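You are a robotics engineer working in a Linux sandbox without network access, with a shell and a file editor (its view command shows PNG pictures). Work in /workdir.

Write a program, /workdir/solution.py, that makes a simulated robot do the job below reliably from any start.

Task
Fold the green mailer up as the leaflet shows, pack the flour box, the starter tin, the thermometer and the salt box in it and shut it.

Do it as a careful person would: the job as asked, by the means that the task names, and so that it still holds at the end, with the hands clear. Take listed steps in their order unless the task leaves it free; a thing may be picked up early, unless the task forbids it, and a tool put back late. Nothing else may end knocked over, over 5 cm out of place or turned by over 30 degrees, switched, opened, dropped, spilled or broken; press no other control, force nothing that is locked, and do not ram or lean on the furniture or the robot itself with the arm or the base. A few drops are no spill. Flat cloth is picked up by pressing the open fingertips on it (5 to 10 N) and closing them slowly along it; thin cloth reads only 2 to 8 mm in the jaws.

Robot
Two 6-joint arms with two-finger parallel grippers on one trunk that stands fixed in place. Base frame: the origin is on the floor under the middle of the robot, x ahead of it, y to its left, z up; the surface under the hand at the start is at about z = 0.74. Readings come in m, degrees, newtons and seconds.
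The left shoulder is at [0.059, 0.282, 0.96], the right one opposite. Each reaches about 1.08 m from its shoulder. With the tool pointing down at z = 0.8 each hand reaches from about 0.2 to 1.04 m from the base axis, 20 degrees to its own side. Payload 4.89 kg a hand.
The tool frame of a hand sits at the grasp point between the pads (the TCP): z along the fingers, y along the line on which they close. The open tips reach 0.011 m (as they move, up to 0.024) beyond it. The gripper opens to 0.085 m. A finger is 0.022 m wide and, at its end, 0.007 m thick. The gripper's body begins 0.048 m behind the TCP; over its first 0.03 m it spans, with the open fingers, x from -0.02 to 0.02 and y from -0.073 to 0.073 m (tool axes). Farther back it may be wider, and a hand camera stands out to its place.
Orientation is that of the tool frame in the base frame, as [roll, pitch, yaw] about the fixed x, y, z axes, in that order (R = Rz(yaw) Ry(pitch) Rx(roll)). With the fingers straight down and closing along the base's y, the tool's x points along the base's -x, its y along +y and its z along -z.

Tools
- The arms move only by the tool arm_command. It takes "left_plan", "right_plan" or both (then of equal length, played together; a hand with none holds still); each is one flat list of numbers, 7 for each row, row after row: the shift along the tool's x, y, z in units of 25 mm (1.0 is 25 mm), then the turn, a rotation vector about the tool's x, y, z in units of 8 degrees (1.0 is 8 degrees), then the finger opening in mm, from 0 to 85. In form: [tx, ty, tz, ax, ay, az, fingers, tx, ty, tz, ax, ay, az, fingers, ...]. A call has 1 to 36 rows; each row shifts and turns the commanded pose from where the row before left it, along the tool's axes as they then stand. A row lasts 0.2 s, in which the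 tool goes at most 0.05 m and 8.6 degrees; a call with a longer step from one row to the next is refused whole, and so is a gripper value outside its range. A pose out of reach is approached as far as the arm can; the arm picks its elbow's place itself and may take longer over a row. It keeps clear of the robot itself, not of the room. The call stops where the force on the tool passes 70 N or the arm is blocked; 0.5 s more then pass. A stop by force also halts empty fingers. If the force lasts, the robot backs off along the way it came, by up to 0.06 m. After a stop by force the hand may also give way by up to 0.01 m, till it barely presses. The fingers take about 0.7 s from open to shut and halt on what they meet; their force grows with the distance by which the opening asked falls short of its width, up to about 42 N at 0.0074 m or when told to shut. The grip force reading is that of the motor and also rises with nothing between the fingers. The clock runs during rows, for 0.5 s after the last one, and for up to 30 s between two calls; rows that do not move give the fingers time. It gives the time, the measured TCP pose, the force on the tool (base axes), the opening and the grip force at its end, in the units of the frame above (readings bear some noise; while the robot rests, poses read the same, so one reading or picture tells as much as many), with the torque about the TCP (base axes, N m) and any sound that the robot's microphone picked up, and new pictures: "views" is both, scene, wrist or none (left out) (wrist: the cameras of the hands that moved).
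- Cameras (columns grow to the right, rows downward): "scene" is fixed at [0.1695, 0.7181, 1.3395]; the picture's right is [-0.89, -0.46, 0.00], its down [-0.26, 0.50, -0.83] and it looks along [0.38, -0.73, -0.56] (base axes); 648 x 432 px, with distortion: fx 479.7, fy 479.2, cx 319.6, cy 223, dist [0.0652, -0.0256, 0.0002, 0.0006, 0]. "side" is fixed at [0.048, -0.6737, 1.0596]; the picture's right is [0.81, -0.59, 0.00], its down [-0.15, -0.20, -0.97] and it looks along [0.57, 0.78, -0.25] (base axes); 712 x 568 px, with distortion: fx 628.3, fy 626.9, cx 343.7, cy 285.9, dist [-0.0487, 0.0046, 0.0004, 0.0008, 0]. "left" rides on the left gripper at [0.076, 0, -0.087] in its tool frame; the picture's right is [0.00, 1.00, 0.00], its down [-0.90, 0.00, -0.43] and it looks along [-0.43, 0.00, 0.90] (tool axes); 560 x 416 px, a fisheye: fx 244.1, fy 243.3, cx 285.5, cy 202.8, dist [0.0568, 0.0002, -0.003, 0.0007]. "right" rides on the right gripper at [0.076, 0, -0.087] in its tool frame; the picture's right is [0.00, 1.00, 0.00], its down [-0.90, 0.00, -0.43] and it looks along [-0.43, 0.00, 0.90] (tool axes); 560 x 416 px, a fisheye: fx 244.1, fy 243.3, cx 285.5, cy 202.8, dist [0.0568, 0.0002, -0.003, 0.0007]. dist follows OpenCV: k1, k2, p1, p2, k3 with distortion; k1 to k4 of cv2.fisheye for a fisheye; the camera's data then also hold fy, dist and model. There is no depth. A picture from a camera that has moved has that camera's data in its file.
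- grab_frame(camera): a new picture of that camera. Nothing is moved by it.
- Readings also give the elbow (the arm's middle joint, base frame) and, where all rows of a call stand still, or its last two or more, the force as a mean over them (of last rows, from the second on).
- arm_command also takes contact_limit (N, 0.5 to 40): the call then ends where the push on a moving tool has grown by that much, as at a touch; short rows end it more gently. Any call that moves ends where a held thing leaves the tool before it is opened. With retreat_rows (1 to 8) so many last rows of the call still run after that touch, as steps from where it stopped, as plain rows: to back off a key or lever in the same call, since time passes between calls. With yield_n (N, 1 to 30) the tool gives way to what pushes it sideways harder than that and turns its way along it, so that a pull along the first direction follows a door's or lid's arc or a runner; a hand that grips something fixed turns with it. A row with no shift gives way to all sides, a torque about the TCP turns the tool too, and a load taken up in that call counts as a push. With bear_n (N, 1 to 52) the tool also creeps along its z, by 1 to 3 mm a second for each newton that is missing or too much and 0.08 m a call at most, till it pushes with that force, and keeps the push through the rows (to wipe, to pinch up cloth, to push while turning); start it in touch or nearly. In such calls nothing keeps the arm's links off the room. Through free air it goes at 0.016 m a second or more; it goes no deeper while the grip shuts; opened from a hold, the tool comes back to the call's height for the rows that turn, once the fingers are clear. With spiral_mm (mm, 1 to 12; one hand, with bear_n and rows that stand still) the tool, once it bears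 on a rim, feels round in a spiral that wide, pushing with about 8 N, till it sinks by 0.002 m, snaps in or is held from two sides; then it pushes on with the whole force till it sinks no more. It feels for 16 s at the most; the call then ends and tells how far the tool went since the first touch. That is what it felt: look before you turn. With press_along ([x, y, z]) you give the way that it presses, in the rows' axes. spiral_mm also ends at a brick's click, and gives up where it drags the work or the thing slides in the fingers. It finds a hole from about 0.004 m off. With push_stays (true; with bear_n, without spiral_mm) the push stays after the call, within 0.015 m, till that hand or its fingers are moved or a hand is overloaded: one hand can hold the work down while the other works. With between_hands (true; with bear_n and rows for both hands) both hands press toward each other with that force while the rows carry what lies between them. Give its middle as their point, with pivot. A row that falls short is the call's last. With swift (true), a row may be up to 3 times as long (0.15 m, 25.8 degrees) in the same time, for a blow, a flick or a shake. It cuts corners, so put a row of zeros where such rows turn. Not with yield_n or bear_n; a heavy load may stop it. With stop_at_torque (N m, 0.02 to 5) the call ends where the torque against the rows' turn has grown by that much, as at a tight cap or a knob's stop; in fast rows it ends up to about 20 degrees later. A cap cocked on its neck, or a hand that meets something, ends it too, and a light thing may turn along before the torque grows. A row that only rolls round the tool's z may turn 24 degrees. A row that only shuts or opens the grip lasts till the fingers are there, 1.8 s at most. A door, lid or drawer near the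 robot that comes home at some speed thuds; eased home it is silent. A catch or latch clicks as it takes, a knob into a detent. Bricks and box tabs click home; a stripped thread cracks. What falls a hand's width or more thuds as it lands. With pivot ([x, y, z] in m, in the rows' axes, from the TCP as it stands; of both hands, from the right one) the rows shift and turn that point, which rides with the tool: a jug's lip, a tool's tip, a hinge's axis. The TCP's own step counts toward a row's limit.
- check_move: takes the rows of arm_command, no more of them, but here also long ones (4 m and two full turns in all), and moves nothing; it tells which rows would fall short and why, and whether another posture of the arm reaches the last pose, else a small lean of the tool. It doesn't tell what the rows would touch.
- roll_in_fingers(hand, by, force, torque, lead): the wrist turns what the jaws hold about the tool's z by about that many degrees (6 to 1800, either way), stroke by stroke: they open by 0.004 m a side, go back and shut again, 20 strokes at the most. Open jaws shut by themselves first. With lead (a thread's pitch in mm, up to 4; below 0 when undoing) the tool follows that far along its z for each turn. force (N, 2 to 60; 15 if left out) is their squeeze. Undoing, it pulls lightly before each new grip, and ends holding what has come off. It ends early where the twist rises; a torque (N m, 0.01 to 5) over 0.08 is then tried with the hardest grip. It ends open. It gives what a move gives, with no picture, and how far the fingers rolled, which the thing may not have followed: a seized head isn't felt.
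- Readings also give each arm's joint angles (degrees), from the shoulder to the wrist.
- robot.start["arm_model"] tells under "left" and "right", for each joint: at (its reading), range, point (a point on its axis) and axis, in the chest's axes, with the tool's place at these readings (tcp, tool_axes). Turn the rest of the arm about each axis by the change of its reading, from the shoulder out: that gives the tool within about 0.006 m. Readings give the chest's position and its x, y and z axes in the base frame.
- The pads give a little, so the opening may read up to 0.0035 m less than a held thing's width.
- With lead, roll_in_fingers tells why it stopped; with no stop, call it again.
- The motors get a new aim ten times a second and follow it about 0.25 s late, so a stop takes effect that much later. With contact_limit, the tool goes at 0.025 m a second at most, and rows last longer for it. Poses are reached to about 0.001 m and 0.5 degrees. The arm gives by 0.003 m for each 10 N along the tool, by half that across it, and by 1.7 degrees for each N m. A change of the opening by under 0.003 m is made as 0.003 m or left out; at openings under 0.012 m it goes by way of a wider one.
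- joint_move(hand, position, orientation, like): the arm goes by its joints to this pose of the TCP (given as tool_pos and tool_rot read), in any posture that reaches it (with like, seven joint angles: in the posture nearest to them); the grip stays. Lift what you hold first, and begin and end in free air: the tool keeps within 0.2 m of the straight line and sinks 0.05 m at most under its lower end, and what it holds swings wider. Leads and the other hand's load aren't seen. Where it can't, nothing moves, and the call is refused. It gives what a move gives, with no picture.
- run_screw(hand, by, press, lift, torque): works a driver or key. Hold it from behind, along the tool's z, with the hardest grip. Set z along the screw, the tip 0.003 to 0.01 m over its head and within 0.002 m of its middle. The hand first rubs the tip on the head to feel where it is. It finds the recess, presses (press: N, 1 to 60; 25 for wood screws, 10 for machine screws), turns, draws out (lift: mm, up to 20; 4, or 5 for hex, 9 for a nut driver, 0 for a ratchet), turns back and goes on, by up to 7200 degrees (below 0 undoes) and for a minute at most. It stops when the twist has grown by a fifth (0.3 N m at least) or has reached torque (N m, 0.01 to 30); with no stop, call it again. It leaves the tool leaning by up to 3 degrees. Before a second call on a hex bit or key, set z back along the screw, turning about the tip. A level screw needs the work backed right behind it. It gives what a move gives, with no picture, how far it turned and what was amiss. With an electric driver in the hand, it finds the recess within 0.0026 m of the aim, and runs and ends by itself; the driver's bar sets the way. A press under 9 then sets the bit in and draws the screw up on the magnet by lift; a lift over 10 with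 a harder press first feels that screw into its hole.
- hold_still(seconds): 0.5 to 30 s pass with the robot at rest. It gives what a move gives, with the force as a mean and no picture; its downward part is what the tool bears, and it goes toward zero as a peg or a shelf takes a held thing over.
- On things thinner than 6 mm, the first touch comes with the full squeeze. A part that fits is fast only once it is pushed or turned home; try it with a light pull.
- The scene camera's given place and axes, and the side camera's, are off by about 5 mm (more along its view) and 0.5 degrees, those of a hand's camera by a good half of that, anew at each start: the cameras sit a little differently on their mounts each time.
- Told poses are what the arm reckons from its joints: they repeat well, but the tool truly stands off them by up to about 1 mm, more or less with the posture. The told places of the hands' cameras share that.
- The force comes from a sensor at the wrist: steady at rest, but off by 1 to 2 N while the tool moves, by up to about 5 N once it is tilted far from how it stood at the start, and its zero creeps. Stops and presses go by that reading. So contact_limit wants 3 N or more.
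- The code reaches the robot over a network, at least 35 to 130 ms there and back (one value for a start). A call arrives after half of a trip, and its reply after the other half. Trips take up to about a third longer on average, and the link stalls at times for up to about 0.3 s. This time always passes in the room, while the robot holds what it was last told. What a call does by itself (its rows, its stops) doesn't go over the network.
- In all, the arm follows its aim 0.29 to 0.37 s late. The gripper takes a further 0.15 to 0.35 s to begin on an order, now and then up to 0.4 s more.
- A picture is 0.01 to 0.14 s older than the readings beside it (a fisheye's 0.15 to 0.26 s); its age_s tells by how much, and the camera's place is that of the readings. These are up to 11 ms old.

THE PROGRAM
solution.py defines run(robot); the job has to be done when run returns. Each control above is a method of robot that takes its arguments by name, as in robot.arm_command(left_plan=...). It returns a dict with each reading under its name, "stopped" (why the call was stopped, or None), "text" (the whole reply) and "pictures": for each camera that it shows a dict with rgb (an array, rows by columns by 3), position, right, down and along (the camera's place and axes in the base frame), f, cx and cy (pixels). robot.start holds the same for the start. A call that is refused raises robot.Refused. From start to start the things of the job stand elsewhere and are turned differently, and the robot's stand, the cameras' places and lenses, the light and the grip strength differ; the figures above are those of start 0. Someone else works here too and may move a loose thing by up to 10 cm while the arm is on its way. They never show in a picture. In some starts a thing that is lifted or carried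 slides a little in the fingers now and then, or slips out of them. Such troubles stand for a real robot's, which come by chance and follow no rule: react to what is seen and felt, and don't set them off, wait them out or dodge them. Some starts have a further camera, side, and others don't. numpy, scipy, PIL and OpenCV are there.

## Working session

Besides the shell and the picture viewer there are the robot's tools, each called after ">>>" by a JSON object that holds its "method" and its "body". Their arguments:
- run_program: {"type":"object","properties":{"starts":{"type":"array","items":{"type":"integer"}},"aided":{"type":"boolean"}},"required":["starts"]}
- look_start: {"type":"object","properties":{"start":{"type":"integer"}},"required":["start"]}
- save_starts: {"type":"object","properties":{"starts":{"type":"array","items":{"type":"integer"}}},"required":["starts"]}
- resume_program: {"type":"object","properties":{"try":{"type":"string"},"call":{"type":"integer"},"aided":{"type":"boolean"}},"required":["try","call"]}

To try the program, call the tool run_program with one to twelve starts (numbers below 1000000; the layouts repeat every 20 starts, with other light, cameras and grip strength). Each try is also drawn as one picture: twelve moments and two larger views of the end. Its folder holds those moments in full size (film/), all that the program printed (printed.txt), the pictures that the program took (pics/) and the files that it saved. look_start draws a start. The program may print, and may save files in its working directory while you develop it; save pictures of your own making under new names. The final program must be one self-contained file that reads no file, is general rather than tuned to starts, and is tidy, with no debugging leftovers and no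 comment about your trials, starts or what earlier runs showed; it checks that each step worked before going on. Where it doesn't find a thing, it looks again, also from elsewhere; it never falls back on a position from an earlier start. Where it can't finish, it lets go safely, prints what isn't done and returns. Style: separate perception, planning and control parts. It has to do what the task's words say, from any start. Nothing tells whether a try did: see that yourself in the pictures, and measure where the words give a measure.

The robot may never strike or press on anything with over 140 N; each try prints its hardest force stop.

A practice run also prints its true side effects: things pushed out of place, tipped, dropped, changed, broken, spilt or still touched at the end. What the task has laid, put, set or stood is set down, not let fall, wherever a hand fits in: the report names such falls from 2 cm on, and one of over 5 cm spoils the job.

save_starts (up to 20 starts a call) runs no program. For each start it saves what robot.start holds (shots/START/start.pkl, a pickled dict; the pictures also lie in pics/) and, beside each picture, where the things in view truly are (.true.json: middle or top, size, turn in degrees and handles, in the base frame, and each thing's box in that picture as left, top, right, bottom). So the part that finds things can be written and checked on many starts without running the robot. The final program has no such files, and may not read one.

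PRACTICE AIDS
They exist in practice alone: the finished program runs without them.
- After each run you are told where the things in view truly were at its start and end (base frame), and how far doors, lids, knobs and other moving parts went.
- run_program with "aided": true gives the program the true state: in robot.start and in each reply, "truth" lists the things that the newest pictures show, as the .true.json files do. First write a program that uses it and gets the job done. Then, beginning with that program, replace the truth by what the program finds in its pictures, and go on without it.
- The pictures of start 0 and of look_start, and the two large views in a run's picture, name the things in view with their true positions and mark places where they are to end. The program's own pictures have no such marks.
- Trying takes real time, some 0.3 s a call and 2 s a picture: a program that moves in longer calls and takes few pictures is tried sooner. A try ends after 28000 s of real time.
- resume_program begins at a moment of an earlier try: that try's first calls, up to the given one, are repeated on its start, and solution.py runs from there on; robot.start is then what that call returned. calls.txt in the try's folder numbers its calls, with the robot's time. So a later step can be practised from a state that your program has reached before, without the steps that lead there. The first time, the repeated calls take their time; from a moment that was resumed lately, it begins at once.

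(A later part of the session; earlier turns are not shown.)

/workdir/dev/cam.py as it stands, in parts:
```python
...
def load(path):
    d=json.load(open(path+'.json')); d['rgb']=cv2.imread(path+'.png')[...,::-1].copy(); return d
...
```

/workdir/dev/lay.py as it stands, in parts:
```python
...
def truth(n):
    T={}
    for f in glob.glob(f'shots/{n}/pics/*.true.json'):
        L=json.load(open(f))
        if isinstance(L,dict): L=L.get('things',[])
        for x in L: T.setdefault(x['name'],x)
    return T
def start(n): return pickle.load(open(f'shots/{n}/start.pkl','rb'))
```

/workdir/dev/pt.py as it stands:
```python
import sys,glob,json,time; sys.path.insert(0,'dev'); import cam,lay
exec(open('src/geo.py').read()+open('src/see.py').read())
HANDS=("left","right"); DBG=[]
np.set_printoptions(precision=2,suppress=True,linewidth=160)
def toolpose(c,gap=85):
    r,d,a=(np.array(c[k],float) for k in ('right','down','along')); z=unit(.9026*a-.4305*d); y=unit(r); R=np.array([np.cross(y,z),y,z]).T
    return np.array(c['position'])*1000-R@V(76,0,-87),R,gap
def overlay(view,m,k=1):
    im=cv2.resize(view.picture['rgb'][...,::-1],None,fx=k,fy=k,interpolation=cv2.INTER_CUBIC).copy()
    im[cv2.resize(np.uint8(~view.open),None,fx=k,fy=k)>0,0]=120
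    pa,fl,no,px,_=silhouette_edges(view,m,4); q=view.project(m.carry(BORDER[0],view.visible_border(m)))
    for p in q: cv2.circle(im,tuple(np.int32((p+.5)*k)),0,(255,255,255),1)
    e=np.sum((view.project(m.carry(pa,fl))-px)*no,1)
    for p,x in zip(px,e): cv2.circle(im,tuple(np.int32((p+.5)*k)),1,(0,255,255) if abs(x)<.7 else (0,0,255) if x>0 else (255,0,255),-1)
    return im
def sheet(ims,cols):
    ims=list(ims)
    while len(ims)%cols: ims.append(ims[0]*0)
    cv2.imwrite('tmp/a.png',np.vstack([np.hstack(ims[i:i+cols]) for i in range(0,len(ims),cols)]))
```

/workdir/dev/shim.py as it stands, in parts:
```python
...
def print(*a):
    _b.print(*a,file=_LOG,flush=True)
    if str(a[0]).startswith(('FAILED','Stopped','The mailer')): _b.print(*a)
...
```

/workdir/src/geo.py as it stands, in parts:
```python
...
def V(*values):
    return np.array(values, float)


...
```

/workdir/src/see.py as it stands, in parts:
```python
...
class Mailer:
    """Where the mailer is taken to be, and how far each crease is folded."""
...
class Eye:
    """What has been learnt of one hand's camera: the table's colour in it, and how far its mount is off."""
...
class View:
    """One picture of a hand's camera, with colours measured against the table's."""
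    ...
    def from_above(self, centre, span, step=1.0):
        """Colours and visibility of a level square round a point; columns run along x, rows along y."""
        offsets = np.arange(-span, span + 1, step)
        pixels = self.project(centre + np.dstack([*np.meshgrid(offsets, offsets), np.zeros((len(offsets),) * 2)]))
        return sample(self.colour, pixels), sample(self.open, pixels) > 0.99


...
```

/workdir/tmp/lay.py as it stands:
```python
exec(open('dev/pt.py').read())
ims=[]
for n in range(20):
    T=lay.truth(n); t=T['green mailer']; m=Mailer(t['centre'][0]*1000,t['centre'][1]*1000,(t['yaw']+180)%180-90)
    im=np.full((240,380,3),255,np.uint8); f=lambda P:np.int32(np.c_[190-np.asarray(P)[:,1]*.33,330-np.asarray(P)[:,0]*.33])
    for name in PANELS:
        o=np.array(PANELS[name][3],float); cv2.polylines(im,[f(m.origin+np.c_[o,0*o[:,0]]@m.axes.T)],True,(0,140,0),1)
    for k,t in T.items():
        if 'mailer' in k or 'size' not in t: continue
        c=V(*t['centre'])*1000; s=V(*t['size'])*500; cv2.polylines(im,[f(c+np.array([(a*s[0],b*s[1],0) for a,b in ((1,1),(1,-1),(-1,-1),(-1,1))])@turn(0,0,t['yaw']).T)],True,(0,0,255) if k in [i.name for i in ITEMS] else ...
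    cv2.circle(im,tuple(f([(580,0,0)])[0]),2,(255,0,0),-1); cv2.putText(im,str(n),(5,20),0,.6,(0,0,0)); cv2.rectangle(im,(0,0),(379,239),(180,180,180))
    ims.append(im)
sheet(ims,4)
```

```bash
cd /workdir; for s in 8 6; do echo "=== $s"; grep -v STATE runs/037_start$s/log.txt | cut -c1-220 | head -120; done
```

```text
=== 8
     [1] l [-60.4 214.6 250.2] F[ 0.5 -0.6  0.8] g20.0 r [  29.7 -215.3  249.8] F[ 0.6 -0.3  0.4] g20.4
LOOK [4] t4 q [0.83] at 596.4 69.9 -4.2 err [ 0.1 -0.1] -0.2 | 
     [5] l [ 19.7 129.7 200.5] F[0.1 1.1 1.6] g84.8
     [8] l [-60.  215.4 249.7] F[ 0.5 -0.4  0.8] g20.0
     [9] r [  19.6 -129.9  200.3] F[ 0.3 -1.6  1.8] g85.2
     [12] r [  29.9 -215.6  250.5] F[0.6 0.5 0.1] g20.0
     [13] r [  26.6 -214.8  248.1] F[0.5 0.6 0.5] g20.0
LOOK [16] t21 q [0.89] at 597.6 68.8 -3.6 err [ 1.4 -1.1] 0.4 | 
DO [16] crease_front
     [17] l [-131.9   -0.6   46.4] F[-0.3 -0.   0.5] g50.0
   [18]  stopped in row 1 (left hand): the force on the tool changed by as much
     [18] l [-131.7   -0.7   18.8] F[0.  0.  1.3] g50.0
     [19] l [-151.5   20.4   90.4] F[ 0.1 -0.3 -0.4] g50.0
     [20] r [ 5.4  0.2 47.7] F[1.  0.2 0.6] g85.2
     [21] r [ 5.1  0.2 22.5] F[1.1 0.2 0.6] g85.2
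     [22] r [ 5.3  0.8 14.3] F[-9.  -5.1 33.6] g85.6
     [25] l [-133.8    1.8   27.4] F[-0.3 -0.2  0.2] g50.0
     [26] l [-133.8    1.3   20.1] F[-0.1 -0.2  0.3] g50.0
     [28] l [-124.4    2.    19.1] F[-7.6  0.4  2.6] g50.0
     [29] l [-123.7    2.1   19.3] F[-10.8   0.4   2.9] g50.0
     [30] l [-122.7   -3.4   22.9] F[-10.1   0.2  -0.8] g49.6
     [31] l [-89.    0.3  56.4] F[-5.2  0.2 -0.6] g50.4
     [32] l [-133.7   39.9  133. ] F[-0.8  0.6 -0.3] g50.0
     [33] r [ 7.2  0.7 14.5] F[ 3.8 -0.1  6.1] g85.6
     [34] r [ 42.1   0.4 101.1] F[ 1.  -0.  -0.1] g85.2
     [35] l [-60.1 215.9 250.2] F[ 0.4 -0.5  0.9] g20.0 r [  30.8 -216.8  234.1] F[0.6 0.  0.3] g20.0
LOOK [38] t59 q [0.89] at 599.9 68.9 -3.6 err [ 1.4 -1. ] 0.4 | F=33/33
DO [38] crease_back
     [39] l [-34.8  31.3  79.4] F[ 0.1 -0.2  0.2] g85.2
     [42] l [-49.2  30.7  21. ] F[-1.9 -0.2  5.3] g85.6
     [43] r [156.4 -75.4 224. ] F[ 2.5 -3.7  3.2] g0.0
     [44] r [ -1.6 -74.7 249.4] F[ 2.1 -3.4  2.9] g0.0
     [46] r [ 139.3 -194.9  254. ] F[ 1.  -3.2  3.1] g0.0
     [47] l [-34.9  30.9 134.4] F[ 0.4  0.3 -0.3] g85.2
     [48] l [-60.3 216.1 249.9] F[ 0.5 -0.6  0.4] g19.6 r [  29.6 -215.1  250.1] F[0.8 0.3 0. ] g20.0
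LOOK [51] t92 q [0.88] at 599.6 70.1 -2.8 err [ 1.7 -0.9] 0.3 | F=25 B=35
DO [51] raise_wall back
     [52] l [ -0.1 183.7  51.7] F[0.5 1.  2.1] g76.4
     [53] l [ -0.1 183.8  26.5] F[1.  0.8 2.2] g76.4
     [54] l [  1.2 183.5  16.7] F[-2.5 -2.7 33.7] g79.6
FAILED [54] raise_wall: the holding hand did not land on the mailer
   [55]  stopped in row 3 (left hand): the held thing left the tool; the comman
     [55] l [  0.8 184.3  18.7] F[1.1 1.8 3.6] g75.6
     [56] l [  0.8 183.1  27.8] F[0.5 1.  1.3] g75.6 r [  26.5 -216.5  250.1] F[0.7 0.2 0.3] g20.0
     [57] l [  1.2 236.1 118. ] F[0.6 1.  1.6] g75.2
     [58] l [-60.6 214.7 248.9] F[ 0.5 -1.   0.7] g20.0
LOOK [61] t110 q [0.87] at 599.4 70.4 -2.6 err [ 1.5 -0.9] 0.3 | F=24/25 B=35/35
DO [61] raise_wall back
     [62] l [ -0.9 182.   50.4] F[0.4 1.6 1.7] g76.0
     [63] l [ -0.5 182.2  25.5] F[0.5 1.3 1.9] g76.0
     [64] l [  0.6 181.4  16.4] F[-3.5 -4.3 32.1] g80.8
FAILED [64] raise_wall: the holding hand did not land on the mailer
   [65]  stopped in row 3 (left hand): the held thing left the tool; the comman
     [65] l [ -0.5 181.9  16.3] F[0.8 1.3 1.6] g85.2
     [66] l [  0.7 181.4  28.4] F[0.2 1.1 1.5] g74.8 r [  26.6 -216.7  249.8] F[0.7 0.  0.3] g20.0
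     [67] l [  0.9 234.5 118.2] F[0.6 0.7 1.7] g74.8
     [68] l [-60.  214.9 250.1] F[ 0.5 -0.5  0.5] g20.4
LOOK [71] t128 q [0.89] at 599.5 70.2 -2.6 err [ 1.5 -0.8] 0.4 | F=25/25 B=35/34
DO [71] raise_wall back
     [72] l [  0.1 182.7  51. ] F[0.6 1.  2.3] g76.0
     [73] l [  0.2 182.9  25.9] F[0.3 1.2 2.5] g76.0
     [74] l [  1.2 182.4  16.3] F[-4.2 -3.2 32.9] g80.0
FAILED [74] raise_wall: the holding hand did not land on the mailer
   [75]  stopped in row 3 (left hand): the held thing left the tool; the comman
     [75] l [  0.4 183.5  18.7] F[0.9 1.  2.8] g76.4
     [76] l [  1.  182.1  27.4] F[0.6 1.  1.4] g76.0 r [  26.5 -216.7  249.9] F[ 0.9  0.2 -0.1] g20.0
     [77] l [  1.2 235.3 117.7] F[0.7 1.2 1.4] g76.0
     [78] l [-60.1 215.4 249.7] F[ 0.1 -1.1  0.7] g20.0
LOOK [81] t146 q [0.89] at 599.7 70.4 -2.8 err [ 1.7 -0.9] 0.2 | F=25/25 B=35/34
DO [81] raise_wall back
     [82] l [ -0.5 182.8  51. ] F[0.4 0.9 1.9] g75.6
     [83] l [ -0.7 182.5  26. ] F[0.7 1.1 1.9] g75.6
     [84] l [  1.  182.   16.1] F[-2.3 -5.8 33.1] g80.4
FAILED [84] raise_wall: the holding hand did not land on the mailer
     [85] l [  0.3 183.4  18.7] F[0.4 1.4 8.5] g74.8
   [86]  stopped in row 3 (left hand): the held thing left the tool; the comman
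     [86] l [ -0.6 222.3  84.9] F[0.5 1.3 1.5] g76.8
     [87] l [  1.6 234.7 118.5] F[0.2 1.1 1.9] g76.8 r [  27.1 -217.   249.8] F[0.4 0.2 0.2] g20.0
     [88] l [-60.2 215.7 250.3] F[ 0.6 -0.7  0.8] g19.6
LOOK [91] t164 q [0.88] at 599.6 70.5 -2.8 err [ 1.6 -1.2] 0.3 | F=25/25 B=35/34
Stopped: could not fold the back (the holding hand did not land on the mailer). Not done: fold it up, pack it, shut it.
     [92] r [  27.1 -217.   249.8] F[0.6 0.3 0.1] g20.0
=== 6
     [1] l [ 29.7 214.8 249.8] F[0.1 0.6 0.8] g19.6 r [ -59.5 -215.3  249.8] F[-1.5  0.5  1. ] g20.4
LOOK [4] t4 q [0.69] at 440.8 13.6 4.3 err [-2.4 -2.2] 0.1 | 
     [5] l [ 20.  129.8 200.4] F[ 1.5 -2.4  0.5] g84.8
     [8] l [ 29.5 215.  250.5] F[ 0.3 -0.2  0.3] g20.4
     [9] r [  19.9 -129.5  199.7] F[-0.8  0.3  1.8] g85.2
     [12] r [ -59.4 -214.6  249.8] F[-2.1  0.8  0.4] g19.6
     [13] l [ 29.3 213.7 248.9] F[ 0.3 -0.1  0.6] g20.4
LOOK [16] t21 q [0.91] at 442.8 14.7 4.7 err [-0.3 -1.3] 0.6 | 
DO [16] crease_front
     [17] r [-132.1    0.3   45.8] F[-1.2  1.3  0.9] g49.6
     [18] r [-132.3    0.2   15.6] F[-1.8  1.   0.1] g49.6
FAILED [18] crease_front: the table was not felt
     [19] r [-132.4   -0.2  105.4] F[-0.8  0.7 -0.1] g49.6
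     [20] r [ -59.7 -215.5  250. ] F[-2.1  0.9  0.6] g19.6
LOOK [23] t31 q [0.94] at 442.9 14.5 4.7 err [-0.4 -1.5] 0.5 | 
DO [23] crease_front
     [24] r [-132.     0.3   46.4] F[0.  0.2 1.2] g49.6
     [25] r [-132.1    0.2   15.1] F[-0.6  1.1  0.3] g49.6
FAILED [25] crease_front: the table was not felt
     [26] r [-131.8    0.3  105.4] F[-1.7  0.8 -0.4] g49.6
     [27] r [ -59.7 -215.3  250.3] F[-1.8  0.  -0.7] g19.6
LOOK [30] t41 q [0.92] at 443.0 14.7 4.7 err [-0.3 -1.3] 0.5 | 
DO [30] crease_front
     [31] r [-132.3    0.1   46. ] F[-0.6  0.7  0.8] g49.6
     [32] r [-131.9    0.3   14.9] F[-0.7  0.5  0.1] g49.6
FAILED [32] crease_front: the table was not felt
     [33] r [-132.1   -0.   105.9] F[ 0.2 -0.1 -0.6] g49.6
     [34] r [ -59.9 -215.   250.2] F[-1.2  0.3 -0.6] g19.6
LOOK [37] t52 q [0.92] at 442.9 14.7 4.7 err [-0.4 -1.3] 0.5 | 
DO [37] crease_front
     [38] r [-131.9   -0.1   46.6] F[-0.4  0.3  0.5] g49.6
     [39] r [-131.8   -0.1   15.5] F[-1.1  0.3  0.4] g49.6
FAILED [39] crease_front: the table was not felt
     [40] r [-132.1   -0.2  105.6] F[-1.7  0.1  0.2] g49.6
     [41] r [ -59.2 -215.2  250.3] F[-1.6  0.6 -0.8] g19.6
LOOK [44] t62 q [0.92] at 442.8 14.9 4.7 err [-0.5 -1.1] 0.5 | 
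Stopped: could not fold the front (the table was not felt). Not done: fold it up, pack it, shut it.
     [45] l [ 29.  213.6 248.8] F[ 0.2 -0.3  0.6] g20.4
```

```bash
cd /workdir; for s in 18 16; do echo "=== $s"; grep -v STATE runs/037_start$s/log.txt | cut -c1-220 | head -110; done
```

```text
=== 18
     [1] l [ 29.8 215.4 249.6] F[-0.6  0.4  0.6] g19.6 r [ -60.3 -214.8  250. ] F[ 0.5 -0.3 -1.6] g19.6
LOOK [4] t5 q [0.7] at 576.1 -25.1 42.1 err [0.4 1.8] 0.3 | 
     [5] l [ 20.2 130.2 200.3] F[-0.7  0.5  0.8] g85.2
     [8] l [ 29.9 215.4 250.5] F[-0.8 -0.2  0.4] g20.4
     [9] r [  20.1 -129.5  200. ] F[ 0.3 -0.1 -1.8] g85.2
     [12] r [ -60.1 -214.9  249.8] F[ 0.3  0.8 -1.2] g20.4
     [13] l [ 28.8 216.2 247.5] F[-0.6 -0.1  0.8] g20.4
LOOK [16] t22 q [0.91] at 576.8 -25.5 41.9 err [0.6 0.9] 0.0 | 
DO [16] crease_front
     [17] r [-132.4    0.3   45.8] F[-0.   0.3 -0.2] g50.4
   [18]  stopped in row 1 (right hand): the force on the tool changed by as muc
     [18] r [-131.4   -0.1   18.1] F[0.5 0.4 0.8] g50.4
     [19] r [-152.8  -19.2   90.6] F[ 0.2  0.4 -0.6] g50.4
FAILED [19] crease_front: the fingers did not land on the table
     [20] r [-152.5  -19.4  129.8] F[-0.2  0.4 -0.4] g50.4
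     [21] r [ -61.7 -215.4  250.6] F[ 0.2  0.2 -1.8] g20.4
LOOK [24] t34 q [0.91] at 577.1 -25.6 41.9 err [0.9 0.8] 0.0 | 
DO [24] crease_front
     [25] r [-133.     0.6   46.8] F[-0.   0.1  0.4] g50.4
   [26]  stopped in row 1 (right hand): the force on the tool changed by as muc
     [26] r [-132.2    0.2   18.1] F[-0.2 -0.7  1.4] g50.4
     [27] r [-152.1  -20.1   90.5] F[ 0.3  0.4 -0.3] g50.4
FAILED [27] crease_front: the fingers did not land on the table
     [28] r [-152.4  -20.1  129.4] F[-0.   0.1 -0.5] g50.4
     [29] r [ -61.3 -215.1  250.1] F[ 0.3  0.2 -1.3] g20.4
LOOK [32] t46 q [0.9] at 576.9 -25.6 41.9 err [0.7 1. ] 0.0 | 
DO [32] crease_front
     [33] r [-132.6    0.3   46.1] F[ 0.   0.  -0.2] g50.4
   [34]  stopped in row 1 (right hand): the force on the tool changed by as muc
     [34] r [-132.2    0.3   18.2] F[0.3 0.8 0.5] g50.4
     [35] r [-151.5  -19.8   90.4] F[ 0.4 -0.2 -0.8] g50.4
FAILED [35] crease_front: the fingers did not land on the table
     [36] r [-152.4  -20.3  130. ] F[ 0.2  0.6 -1. ] g50.4
     [37] r [ -60.6 -214.9  249.9] F[-0.1  0.1 -1. ] g20.4
LOOK [40] t58 q [0.91] at 576.8 -25.5 41.9 err [0.7 1.1] 0.0 | 
DO [40] crease_front
     [41] r [-132.2    0.4   46.2] F[0.1 0.3 0.2] g50.4
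   [42]  stopped in row 1 (right hand): the force on the tool changed by as muc
     [42] r [-131.4    0.4   18.1] F[0.5 0.1 1. ] g50.4
     [43] r [-152.4  -19.7   90.8] F[ 0.7  0.5 -0.6] g50.4
FAILED [43] crease_front: the fingers did not land on the table
     [44] r [-151.7  -20.3  129.8] F[ 0.5  0.7 -0.7] g50.4
     [45] r [ -60.4 -215.1  249.8] F[ 0.1  0.1 -1.4] g20.4
LOOK [48] t70 q [0.9] at 576.9 -25.6 41.9 err [0.8 1. ] 0.0 | 
Stopped: could not fold the front (the fingers did not land on the table). Not done: fold it up, pack it, shut it.
     [49] l [ 28.8 216.3 247.5] F[-0.6  0.2  0.5] g20.4
=== 16
     [1] l [-59.9 215.1 249.8] F[ 0.4 -0.1  0.2] g20.1 r [  30.4 -214.8  249.8] F[-1.2 -0.5 -0.4] g20.4
LOOK [4] t5 q [0.82] at 695.6 -9.1 -30.7 err [ 4.  -0.5] 0.0 | 
     [5] l [ 19.3 130.7 199.7] F[-0.2 -0.5 -0.9] g84.9
     [8] l [-60.5 215.7 249.6] F[ 0.2 -0.6  0.5] g20.4
     [9] r [  20.3 -129.7  200.4] F[-0.5  0.2 -1.2] g85.2
     [12] r [  30.6 -215.1  250.4] F[-0.7  0.5 -0.6] g19.5
     [13] l [-60.3 215.1 249.7] F[0.4 0.  0.6] g20.4 r [  30.2 -214.9  250.1] F[ 0.1 -0.1 -0.5] g19.5
LOOK [16] t23 q [0.9] at 692.4 -5.9 -30.9 err [-0.3  0.7] -0.2 | 
DO [16] crease_front
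     [17] l [-131.5    0.4   46.2] F[ 0.1 -0.2 -0.1] g50.4
   [18]  stopped in row 1 (left hand): the force on the tool changed by as much
     [18] l [-132.3    0.2   22.2] F[ 0.6 -0.4  1.5] g50.4
     [19] l [-151.5   20.    91. ] F[ 0.6 -0.1 -0.1] g50.4
     [20] r [ 5.4  0.4 47.3] F[-0.4 -0.3 -0.4] g85.2
     [21] r [ 6.4  0.2 22.6] F[0.3 0.2 0.8] g85.2
     [22] r [ 5.9  0.4 17.4] F[-7.2 -5.  32.7] g85.5
     [25] l [-132.9    1.6   31.4] F[0.3 0.2 0. ] g50.4
     [26] l [-133.     1.2   22.6] F[ 0.4 -0.5  0.3] g50.4
     [28] l [-123.4    1.7   22.7] F[-7.2  0.7  0.5] g50.4
     [29] l [-122.7    1.6   22.6] F[-11.5   2.3   1.7] g50.7
     [30] l [-121.6   -3.5   26.1] F[-7.5  1.6 -1.5] g50.1
     [31] l [-86.9   0.4  60.5] F[-4.   1.2 -0.6] g50.7
     [32] l [-133.5   40.   136.6] F[ 0.1  1.2 -1.1] g50.4
     [33] r [ 7.6  0.5 17.8] F[2.6 0.  8.1] g85.5
     [34] r [ 42.1   0.  103.3] F[-0.4 -0.5 -0.2] g85.2
     [35] l [-58.7 215.8 250. ] F[ 0.6 -0.1  0.6] g19.5 r [  31.2 -215.2  235.2] F[-0.7 -0.3 -0.1] g20.1
LOOK [38] t62 q [0.91] at 694.3 -6.2 -31.1 err [-0.5  0.9] -0.2 | F=33/34
DO [38] crease_back
     [39] l [-33.8  30.4  77.9] F[ 0.   0.4 -0.5] g85.2
     [42] l [-49.   30.8  21.7] F[-1.6  0.7  5.4] g86.4
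     [43] r [155.7 -74.7 224.8] F[ 0.5  0.5 -1.1] g0.0
     [44] r [ -2.3 -74.8 249.9] F[ 0.4  0.  -1.1] g0.0
     [46] r [ 139.3 -194.3  253.9] F[ 0.7  0.3 -0.7] g0.0
     [47] l [-33.9  30.1 133.2] F[ 0.4  0.3 -0.7] g85.2
     [48] l [-58.8 215.  249.2] F[0.3 0.2 0.4] g19.5 r [  30.2 -215.9  250.5] F[ 0.2  0.7 -0.1] g20.1
LOOK [51] t95 q [0.88] at 694.7 -6.8 -31.1 err [-0.6  1.1] -0.3 | F=13
DO [51] crease_back
     [52] l [-42.9  30.   67.7] F[ 0.4  0.3 -0.3] g85.2
     [55] l [-49.9  30.1  22.6] F[-3.7  0.5  8.7] g86.1
     [56] r [155.8 -74.3 225.1] F[ 0.6 -0.7 -1.6] g0.0
     [57] r [ -2.8 -75.  250.2] F[ 0.3  0.3 -1. ] g0.0
     [59] r [ 139.6 -194.8  254.7] F[ 0.2 -0.5 -1.4] g0.0
     [60] l [-43.1  30.4 122.6] F[ 0.6  0.6 -0.7] g85.2
     [61] l [-44.4  30.4 129. ] F[ 0.9  0.3 -0.9] g85.2
     [62] l [-58.4 215.7 249.4] F[ 0.4 -0.2  0.5] g19.5 r [  29.7 -214.8  250.5] F[-0.3 -0.5 -1.5] g20.1
LOOK [65] t128 q [0.91] at 694.9 -7.2 -31.1 err [-0.2  1. ] -0.3 | F=12/12
DO [65] crease_back
     [66] l [-43.4  30.1  68.3] F[ 0.5  0.3 -0.4] g85.2
     [69] l [-49.7  30.3  22.6] F[-3.3  0.6  8.8] g86.1
     [70] r [155.4 -74.7 225.8] F[ 0.4 -0.  -1.1] g0.0
     [71] r [ -2.2 -74.9 250.7] F[ 0.  -0.2 -1. ] g0.0
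     [73] r [ 139.2 -194.7  255. ] F[ 0.3  0.2 -0.6] g0.0
     [74] l [-43.5  29.9 122.6] F[ 0.2  0.7 -0.8] g85.2
     [75] l [-44.5  30.  129.7] F[ 0.4  0.6 -0.8] g85.2
     [76] l [-59.  215.4 249.9] F[ 0.  -0.2  0.6] g20.1 r [  30.4 -215.3  251. ] F[ 0.1  0.1 -0.4] g20.1
LOOK [79] t161 q [0.9] at 695.4 -7.5 -31.1 err [-0.6  1. ] -0.4 | F=12/12
DO [79] crease_back
     [80] l [-42.9  30.   67.3] F[ 0.5  0.4 -0.1] g85.2
     [83] l [-49.7  30.7  21.9] F[-4.7  0.4 10. ] g86.1
     [84] r [156.2 -75.2 226.5] F[ 0.1 -0.4 -0.9] g0.0
     [85] r [ -2.  -74.8 250.9] F[ 0.1 -0.  -0.6] g0.0
     [87] r [ 139.4 -194.9  255.3] F[ 1.2 -0.6 -1.3] g0.0
     [88] l [-43.5  30.1 121.9] F[ 0.1  0.6 -1.1] g85.2
     [89] l [-44.8  30.5 128.6] F[ 0.4  0.5 -0.5] g85.2
     [90] l [-58.9 215.8 249.3] F[ 0.3 -0.2  0.7] g19.5 r [  30.2 -215.6  251.8] F[-0.2 -0.  -0.8] g20.1
LOOK [93] t194 q [0.88] at 696.2 -8.4 -31.2 err [-0.3  0.7] -0.2 | F=12/12
Stopped: could not fold the back. Not done: fold it up, pack it, shut it.
     [94] r [  29.2 -215.2  251.9] F[-0.5 -0.2 -0.4] g20.1
```

```bash
cd /workdir; for s in 8 6 18 16; do grep STATE runs/037_start$s/log.txt | sed -n 2p | cut -c1-420; done; python3 - <<'E'
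import json,glob
for s in range(20):
    f=sorted(glob.glob(f'shots/{s}/pics/*scene*.true.json')+glob.glob(f'shots/{s}/*scene*.true.json'))
    if not f: print(s,'none'); continue
    d=json.load(open(f[0]))
    T=d if isinstance(d,list) else d.get('things',d)
    print(s,[(t['name'],t.get('centre') or t.get('middle'),t.get('top')) for t in T if t['name'] in('green mailer','flour box')])
E
```

```text
      STATE 16 {'place': {'x': 597.6356591686484, 'y': 68.77042303528414, 'z': 742.2648555304388, 'yaw': -3.5914068425568604}, 'angles': {}, 'lead': -1, 'done': [], 'eyes': {1: ([-0.638, 2.452, -1.448, 0.204, 0.062, -0.544], [170.0, 146.0, 109.0]), -1: ([-0.752, 3.188, -2.141, 0.061, -0.037, -0.526], [191.0, 162.0, 122.0])}, 'aim': {1: ([552.1883771083442, 288.71721714238885, 990.0], [[-0.963377936418546, 0.072584995
      STATE 16 {'place': {'x': 442.8452298985062, 'y': 14.710711729108061, 'z': 741.4199325876083, 'yaw': 4.748207725740328}, 'angles': {}, 'lead': 1, 'done': [], 'eyes': {1: ([-0.712, 1.649, -0.288, 0.087, 0.08, -0.34], [160.0, 133.0, 93.0]), -1: ([-1.883, 0.254, -3.733, 0.016, 0.07, -0.503], [190.0, 162.0, 120.0])}, 'aim': {1: ([454.4839723946347, 230.23024590220137, 990.0], [[-0.9631760267441276, -0.07540225234105
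      STATE 16 {'place': {'x': 576.8425785036547, 'y': -25.549557654049607, 'z': 742.8657428626939, 'yaw': 41.89203878667046}, 'angles': {}, 'lead': 1, 'done': [], 'eyes': {1: ([-0.835, 4.213, -3.514, 0.458, -0.002, 0.296], [184.0, 130.0, 83.0]), -1: ([1.929, 1.422, 2.043, -0.146, -0.05, 0.262], [169.0, 146.0, 105.0])}, 'aim': {1: ([454.0823514809621, 154.50037661788124, 990.0], [[-0.7162691078330421, -0.670912697307
      STATE 16 {'place': {'x': 692.4392771653592, 'y': -5.86687126791471, 'z': 739.3391442546286, 'yaw': -30.90736553054465}, 'angles': {}, 'lead': -1, 'done': [], 'eyes': {1: ([0.92, -1.781, -4.235, 0.035, 0.024, 0.539], [161.0, 137.0, 99.0]), -1: ([1.799, -0.992, -5.704, 0.216, -0.271, -0.01], [174.0, 148.0, 109.0])}, 'aim': {1: ([750.9600081715454, 209.25857009496096, 989.3391442546286], [[-0.8290190288569291, 0.5
0 [('green mailer', [0.557, -0.039, 0.741], None), ('flour box', [0.522, 0.224, 0.748], None)]
1 [('green mailer', [0.541, -0.031, 0.741], None), ('flour box', [0.617, 0.242, 0.748], None)]
2 [('green mailer', [0.611, -0.046, 0.741], None), ('flour box', [0.587, 0.331, 0.748], None)]
3 [('green mailer', [0.565, 0.069, 0.741], None), ('flour box', [0.829, 0.209, 0.748], None)]
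4 [('green mailer', [0.588, 0.01, 0.741], None), ('flour box', [0.642, 0.309, 0.748], None)]
5 [('green mailer', [0.472, -0.103, 0.741], None), ('flour box', [0.605, 0.179, 0.748], None)]
6 [('green mailer', [0.443, 0.016, 0.741], None), ('flour box', [0.625, 0.364, 0.748], None)]
7 [('green mailer', [0.63, -0.059, 0.741], None), ('flour box', [0.751, 0.212, 0.748], None)]
8 [('green mailer', [0.596, 0.07, 0.741], None), ('flour box', [0.644, 0.379, 0.748], None)]
9 [('green mailer', [0.635, 0.044, 0.741], None), ('flour box', [0.861, 0.242, 0.748], None)]
10 [('green mailer', [0.537, -0.067, 0.741], None), ('flour box', [0.8, 0.175, 0.748], None)]
11 [('green mailer', [0.54, 0.008, 0.741], None), ('flour box', [0.486, 0.314, 0.748], None)]
12 [('green mailer', [0.458, 0.007, 0.741], None), ('flour box', [0.681, 0.211, 0.748], None)]
13 [('green mailer', [0.477, 0.023, 0.741], None), ('flour box', [0.673, 0.245, 0.748], None)]
14 [('green mailer', [0.577, 0.071, 0.741], None), ('flour box', [0.543, 0.403, 0.748], None)]
15 [('green mailer', [0.578, 0.039, 0.741], None), ('flour box', [0.715, 0.319, 0.748], None)]
16 [('green mailer', [0.692, -0.007, 0.741], None), ('flour box', [0.653, 0.217, 0.748], None)]
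17 [('green mailer', [0.584, -0.083, 0.741], None), ('flour box', [0.76, 0.234, 0.748], None)]
18 [('green mailer', [0.577, -0.027, 0.741], None), ('flour box', [0.762, 0.298, 0.748], None)]
19 [('green mailer', [0.503, 0.104, 0.741], None), ('flour box', [0.435, 0.333, 0.748], None)]
```

```bash
cd /workdir; cat dev/sheet.py | head -40; ls runs/037_start6 runs/037_start6/pics runs/037_start6/film; python3 dev/sheet.py 037_start6 2 800 'film/*' | tail -1; cat dev/lay.py | head -50
```

```text
import sys,cv2,numpy as np,glob
# usage: sheet.py run cols scale name1 name2 ... (name[:x0,y0,x1,y1])
import os
if os.path.exists('tmp/a.png'): os.remove('tmp/a.png')
run=glob.glob(f'runs/{sys.argv[1]}*')[0]; cols=int(sys.argv[2]); Wd=int(sys.argv[3]); ims=[]
for n in sys.argv[4:]:
    crop=None
    if ':' in n: n,c=n.split(':'); crop=list(map(int,c.split(',')))
    if '#' in n:
        c,ix=n.split('#'); L=sorted(glob.glob(f'{run}/pics/*_{c}.png'),key=lambda f:int(f.split('/')[-1].split('_')[0])); F=L if ix=='*' else [L[int(i)] for i in ix.split(',') if -len(L)<=int(i)<len(L)]
    else: F=sorted(glob.glob(f'{run}/{n}.png') if '/' in n else glob.glob(f'{run}/pics/{n}.png'))
    for f in F:
        im=cv2.imread(f)
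        if crop: im=im[crop[1]:crop[3],crop[0]:crop[2]]
        im=cv2.resize(im,(Wd,int(Wd*im.shape[0]/im.shape[1])),interpolation=cv2.INTER_CUBIC if Wd>im.shape[1] else cv2.INTER_AREA)
        cv2.putText(im,f.split('/')[-1][:-4],(3,14),0,.5,(0,255,255),1); ims.append(im)
h=max(i.shape[0] for i in ims); ims=[np.pad(i,((0,h-i.shape[0]),(0,0),(0,0))) for i in ims]
while len(ims)%cols: ims.append(ims[0]*0)
cv2.imwrite('tmp/a.png',np.vstack([np.hstack(ims[i:i+cols]) for i in range(0,len(ims),cols)]))
runs/037_start6:
calls.txt
film
film.png
log.txt
pics
printed.txt
solution.py

runs/037_start6/film:
00_0s.png
01_7s.png
02_15s.png
03_20s.png
04_26s.png
05_34s.png
06_40s.png
07_46s.png
08_52s.png
09_57s.png
10_62s.png
11_65s.png

runs/037_start6/pics:
000_left.json
000_left.png
000_right.json
000_right.png
000_scene.json
000_scene.png
000_side.json
000_side.png
003_left.json
003_left.png
004_right.json
004_right.png
008_left.json
008_left.png
013_right.json
013_right.png
018_left.json
018_left.png
019_right.json
019_right.png
026_left.json
026_left.png
027_right.json
027_right.png
035_left.json
035_left.png
036_right.json
036_right.png
044_left.json
044_left.png
045_right.json
045_right.png
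053_left.json
053_left.png
054_right.json
054_right.png
import json,glob,pickle,numpy as np
def truth(n):
    T={}
    for f in glob.glob(f'shots/{n}/pics/*.true.json'):
        L=json.load(open(f))
        if isinstance(L,dict): L=L.get('things',[])
        for x in L: T.setdefault(x['name'],x)
    return T
def start(n): return pickle.load(open(f'shots/{n}/start.pkl','rb'))
```

```bash
cd /workdir; python3 dev/sheet.py 037_start6 2 800 000_scene 000_side 004_right 'film/04*'
```

```text
(no output)
```

View /workdir/tmp/a.png

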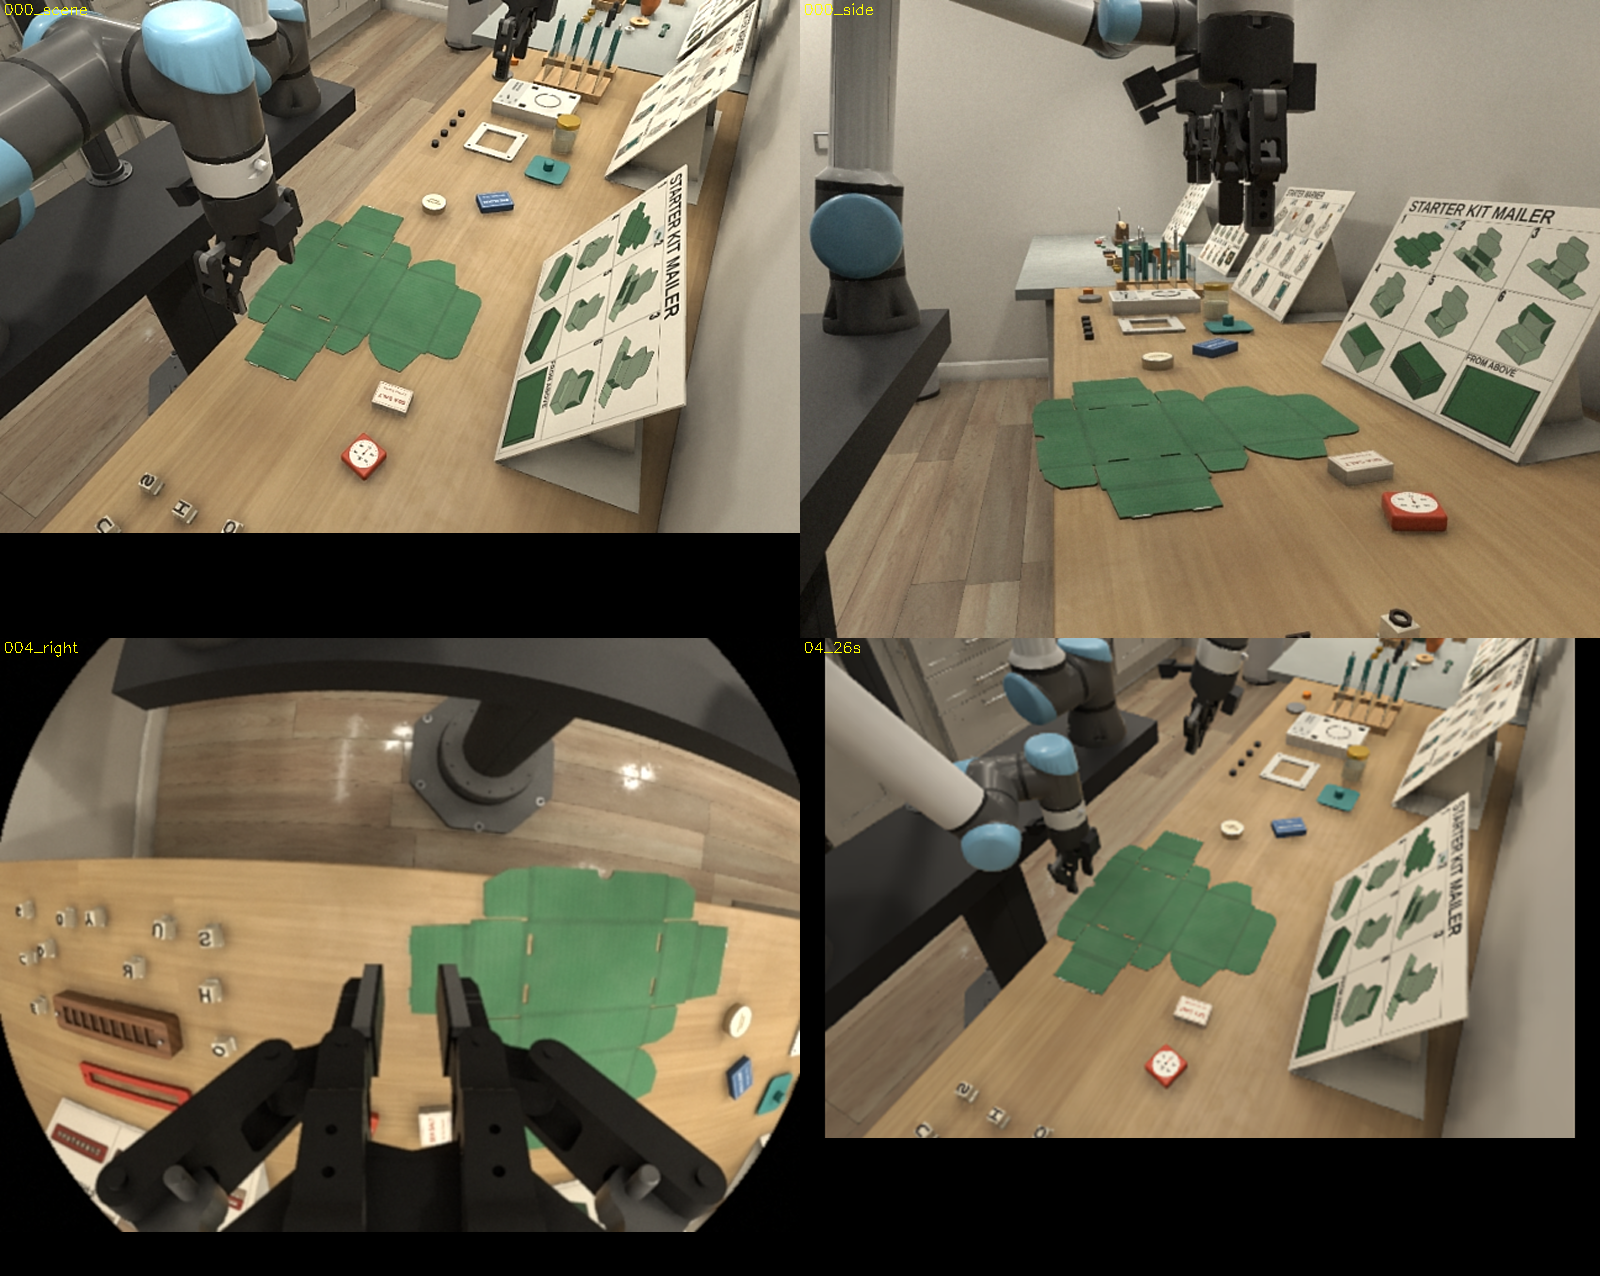

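```bash
cd /workdir; cat dev/pt.py | head -60; ls shots | tr '\n' ' '; ls shots/6/pics; cat dev/fake.py
```

```text
import sys,glob,json,time; sys.path.insert(0,'dev'); import cam,lay
exec(open('src/geo.py').read()+open('src/see.py').read())
HANDS=("left","right"); DBG=[]
np.set_printoptions(precision=2,suppress=True,linewidth=160)
def toolpose(c,gap=85):
    r,d,a=(np.array(c[k],float) for k in ('right','down','along')); z=unit(.9026*a-.4305*d); y=unit(r); R=np.array([np.cross(y,z),y,z]).T
    return np.array(c['position'])*1000-R@V(76,0,-87),R,gap
def overlay(view,m,k=1):
    im=cv2.resize(view.picture['rgb'][...,::-1],None,fx=k,fy=k,interpolation=cv2.INTER_CUBIC).copy()
    im[cv2.resize(np.uint8(~view.open),None,fx=k,fy=k)>0,0]=120
    pa,fl,no,px,_=silhouette_edges(view,m,4); q=view.project(m.carry(BORDER[0],view.visible_border(m)))
    for p in q: cv2.circle(im,tuple(np.int32((p+.5)*k)),0,(255,255,255),1)
    e=np.sum((view.project(m.carry(pa,fl))-px)*no,1)
    for p,x in zip(px,e): cv2.circle(im,tuple(np.int32((p+.5)*k)),1,(0,255,255) if abs(x)<.7 else (0,0,255) if x>0 else (255,0,255),-1)
    return im
def sheet(ims,cols):
    ims=list(ims)
    while len(ims)%cols: ims.append(ims[0]*0)
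    cv2.imwrite('tmp/a.png',np.vstack([np.hstack(ims[i:i+cols]) for i in range(0,len(ims),cols)]))
0 1 10 11 12 13 14 15 16 17 18 19 2 3 4 5 6 7 8 9 000_left.json
000_left.png
000_left.true.json
000_right.json
000_right.png
000_right.true.json
000_scene.json
000_scene.png
000_scene.true.json
000_side.json
000_side.png
000_side.true.json
"""dry run against a kinematic stand-in: IK margins and transit clearances"""
import sys; sys.path.insert(0,'dev')
import numpy as np, lay
from scipy.spatial import cKDTree
exec(''.join(open(f).read() for f in ('src/geo.py','src/see.py','src/plan.py','src/control.py','dev/kin.py')))
np.set_printoptions(precision=0, suppress=True, linewidth=200)
def cloud(name):
    P=np.array(PANELS[name][3],float); lo,hi=P.min(0),P.max(0)
    g=np.stack(np.meshgrid(np.arange(lo[0],hi[0],4.),np.arange(lo[1],hi[1],4.)),-1).reshape(-1,2)
    g=np.vstack([g[within(P,g)],outline_points(P,3)]); return np.c_[g,np.full(len(g),1.5)]
C={n:cloud(n) for n in PANELS}
class Fake:
    class Refused(Exception): pass
    def __init__(s,n,clear):
        s.start=lay.start(n); s.T=lay.truth(n); s.arm={h:Arm(s.start,h) for h in HAND.values()}; s.clear=clear
        s.q={h:s.arm[h].zero for h in HAND.values()}; s.t=0; s.n=0; s.log={}; s.step='start'; s.rows=[]
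        s.P={h:(V(*s.start[h+'_tool_pos'])*1000,Rotation.from_euler('xyz',s.start[h+'_tool_rot'],degrees=True).as_matrix()) for h in HAND.values()}; s.g={h:85 for h in HAND.values()}
        s.F={h:V(0,0,0) for h in HAND.values()}
    def rep(s,stop=None):
        s.n+=1; r=dict(text='time_s',stopped=stop,time_s=s.t)
        for h in HAND.values(): r.update({h+'_tool_pos':s.P[h][0]/1000,h+'_tool_rot':Rotation.from_matrix(s.P[h][1]).as_euler('xyz',degrees=True),h+'_contact_force':s.F[h],h+'_opening':s.g[h]/1000,h+'_gripper_force':0})
        return r
    def note(s,key,v,info=''):
        k=(s.step,key)
        if k not in s.log or v<s.log[k][0]: s.log[k]=(round(float(v)),info)
    def arm_command(s,**k):
        m=s.job.mailer; stop=None
        if s.clear:
            fr=panel_frames(m.angles); pts=np.vstack([C[n]@fr[n][0].T+fr[n][1] for n in PANELS]); names=np.concatenate([[n]*len(C[n]) for n in PANELS]); tree=cKDTree(pts)
        for h in HAND.values():
            if h+'_plan' not in k: continue
            s.F[h]=V(0,0,k.get('bear_n',0))
            if 'bear_n' in k: s.P[h]=(s.P[h][0]-UP*5,s.P[h][1])
            for i,r in enumerate(np.reshape(k[h+'_plan'],(-1,7))):
                assert np.linalg.norm(r[:3])*25<50 and np.linalg.norm(r[3:6])*8<8.6 and 0<=r[6]<=85
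                p,R=s.P[h]; s.P[h]=(p+R@r[:3]*25,R@turn(*r[3:6]*8)); s.g[h]=r[6]
                q=s.arm[h].solve(*s.P[h],s.q[h]); mg=s.arm[h].margin(q); L=m.from_base((*s.P[h],r[6]))
                if mg<5: s.note(h[0]+' ik',mg,'' if q is None else f'j{np.argmin(np.minimum(q-s.arm[h].range[:,0],s.arm[h].range[:,1]-q))+1} {L[0]}')
                if q is not None: s.q[h]=q
                s.rows.append((s.step,h,*s.P[h],r[6],q,L))
                if s.clear and np.linalg.norm(r[:3])*25>s.clear:
                    for f in (.5,1):
                        H=hand_points(m.from_base((p+R@r[:3]*25*f,R@turn(*r[3:6]*8*f),r[6]))); d,j=tree.query(H,distance_upper_bound=20); a=d.argmin()
                        if d[a]<11: s.note(h[0]+' '+names[j[a]],d[a]-1.5,f'call {s.n+1} row {i+1} {L[0]} by {H[a]}')
            if k.get('contact_limit')==4: s.P[h]=(s.P[h][0]+UP*6,s.P[h][1]); stop='touch'
            if s.step=='crease_front' and 'bear_n' not in k and m.from_base((*s.P[h],0))[0][0]>-124.5: s.F[h]=m.axes@V(-11,0,0)
        s.t+=.5+.2*max(len(k.get(h+'_plan',[])) for h in HAND.values())/7
        return s.rep(stop)
    def hold_still(s,seconds): s.t+=seconds; return s.rep()
class Dry(Job):
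    def find_mailer(j):
        t=j.hands.robot.T['green mailer']; j.mailer.place.update(x=t['centre'][0]*1000,y=t['centre'][1]*1000,yaw=(t['yaw']+180)%180-90); j.lead=1 if j.mailer.place['yaw']>=0 else -1
        j.look()
        for side in HAND: j.go(side,overhead_pose(side)); j.go(side,look_pose(side,j.lead))
    def look(j,*d):
        j.park(); j.views=[j.hands.robot.T]*2
        if j.hands.robot.step=='fold_ears': j.mailer.angles['back']=81
    def grasp_yaw(j,side,view,item,found):
        y=Job.grasp_yaw(j,side,view,item,found); c=min(clearance(shifted(pick_pose(item,found.centre,y),z=z),j.mailer) for z in (0,55,110))
        if c<30 or abs(y)>95: j.hands.robot.note('clear',c,f'yaw {y:.0f} at {found.centre}')
        return y
    def check_place(j,side): j.hands.rest()
    def sight(j,view,item,around,span):
        t=j.hands.robot.T[item.name]; c=V(*t['centre'][:2],.74)*1000
        return Sighting((c-j.mailer.origin)@j.mailer.axes,t['yaw']-j.mailer.place['yaw'])
clutter=lambda *a:0
def find_item(view,item,*a): return Sighting(V(*view[item.name]['centre'][:2],.74)*1000,0)
def reaches(s,side,path):
    f=s.robot; a=f.arm[HAND[side]]; q=f.q[HAND[side]]
    for P in in_rows(s.aim,{side:path},100)[side]:
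        q=a.solve(*P[:2],q)
        if a.margin(q)<0: return False
    return True
Hands.reaches=reaches
Hands.view=lambda *a:None
Hands.grips=lambda s,side,width,tol:tol<9
def traced(name):
    f=getattr(Job,name)
    def g(job,*a):
        job.hands.robot.step=name+''.join(' '+str(getattr(x,'name',x)) for x in a if not callable(x)) if name not in('fold_ears',) else name
        try: return f(job,*a)
        except Failed as e: print('FAILED',name,e); raise
    setattr(Dry,name,g)
for _n in ('crease_front','crease_back','raise_wall','slide_into_reach','fold_ears','right_back_wall','roll_side_wall','fold_wing','shut_lid','pack'): traced(_n)
def dry(n,clear=0):
    f=Fake(n,clear); j=f.job=Dry(f); j.find_mailer(); j.build(); j.fill(); j.close(); return f
if __name__=='__main__':
    clear=int(sys.argv[1])
    for n in (map(int,sys.argv[2:]) if sys.argv[2:] else range(20)):
        f=dry(n,clear); p=f.job.mailer.place
        t=f.T['green mailer']; print(n,t['centre'][:2],(t['yaw']+180)%180-90,f"({p['x']:.0f},{p['y']:.0f},{p['yaw']:.0f}) t={f.t:.0f} calls={f.n}")
        for k,v in f.log.items(): print('    ',*k,*v)
```

```bash
cd /workdir; cat > dev/p_edge.py <<'E'
exec(open('dev/pt.py').read())
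ims=[]
for n in range(20):
    s=lay.start(n); t=lay.truth(n)['green mailer']
    m=Mailer(t['centre'][0]*1000,t['centre'][1]*1000,(t['yaw']+180)%180-90)
    best=None
    for h,o in (('left','right'),('right','left')):
        p=s['pictures'][h]; v=View(p,Eye(p),toolpose(p),toolpose(s['pictures'][o]))
        c,seen=v.from_above(V(m.place['x']-20,m.place['y'],740),400,2.5)
        sc=seen[100:220,80:160].mean()
        if best is None or sc>best[0]: best=(sc,np.uint8(np.clip(c*v.eye.table_colour,0,255)))
    im=best[1].transpose(1,0,2)[::-1,::-1,::-1].copy()
    cv2.putText(im,str(n),(3,20),0,.7,(0,255,255),2); ims.append(im)
sheet(ims,5)
E
python3 dev/p_edge.py
```

```text
(no output)
```

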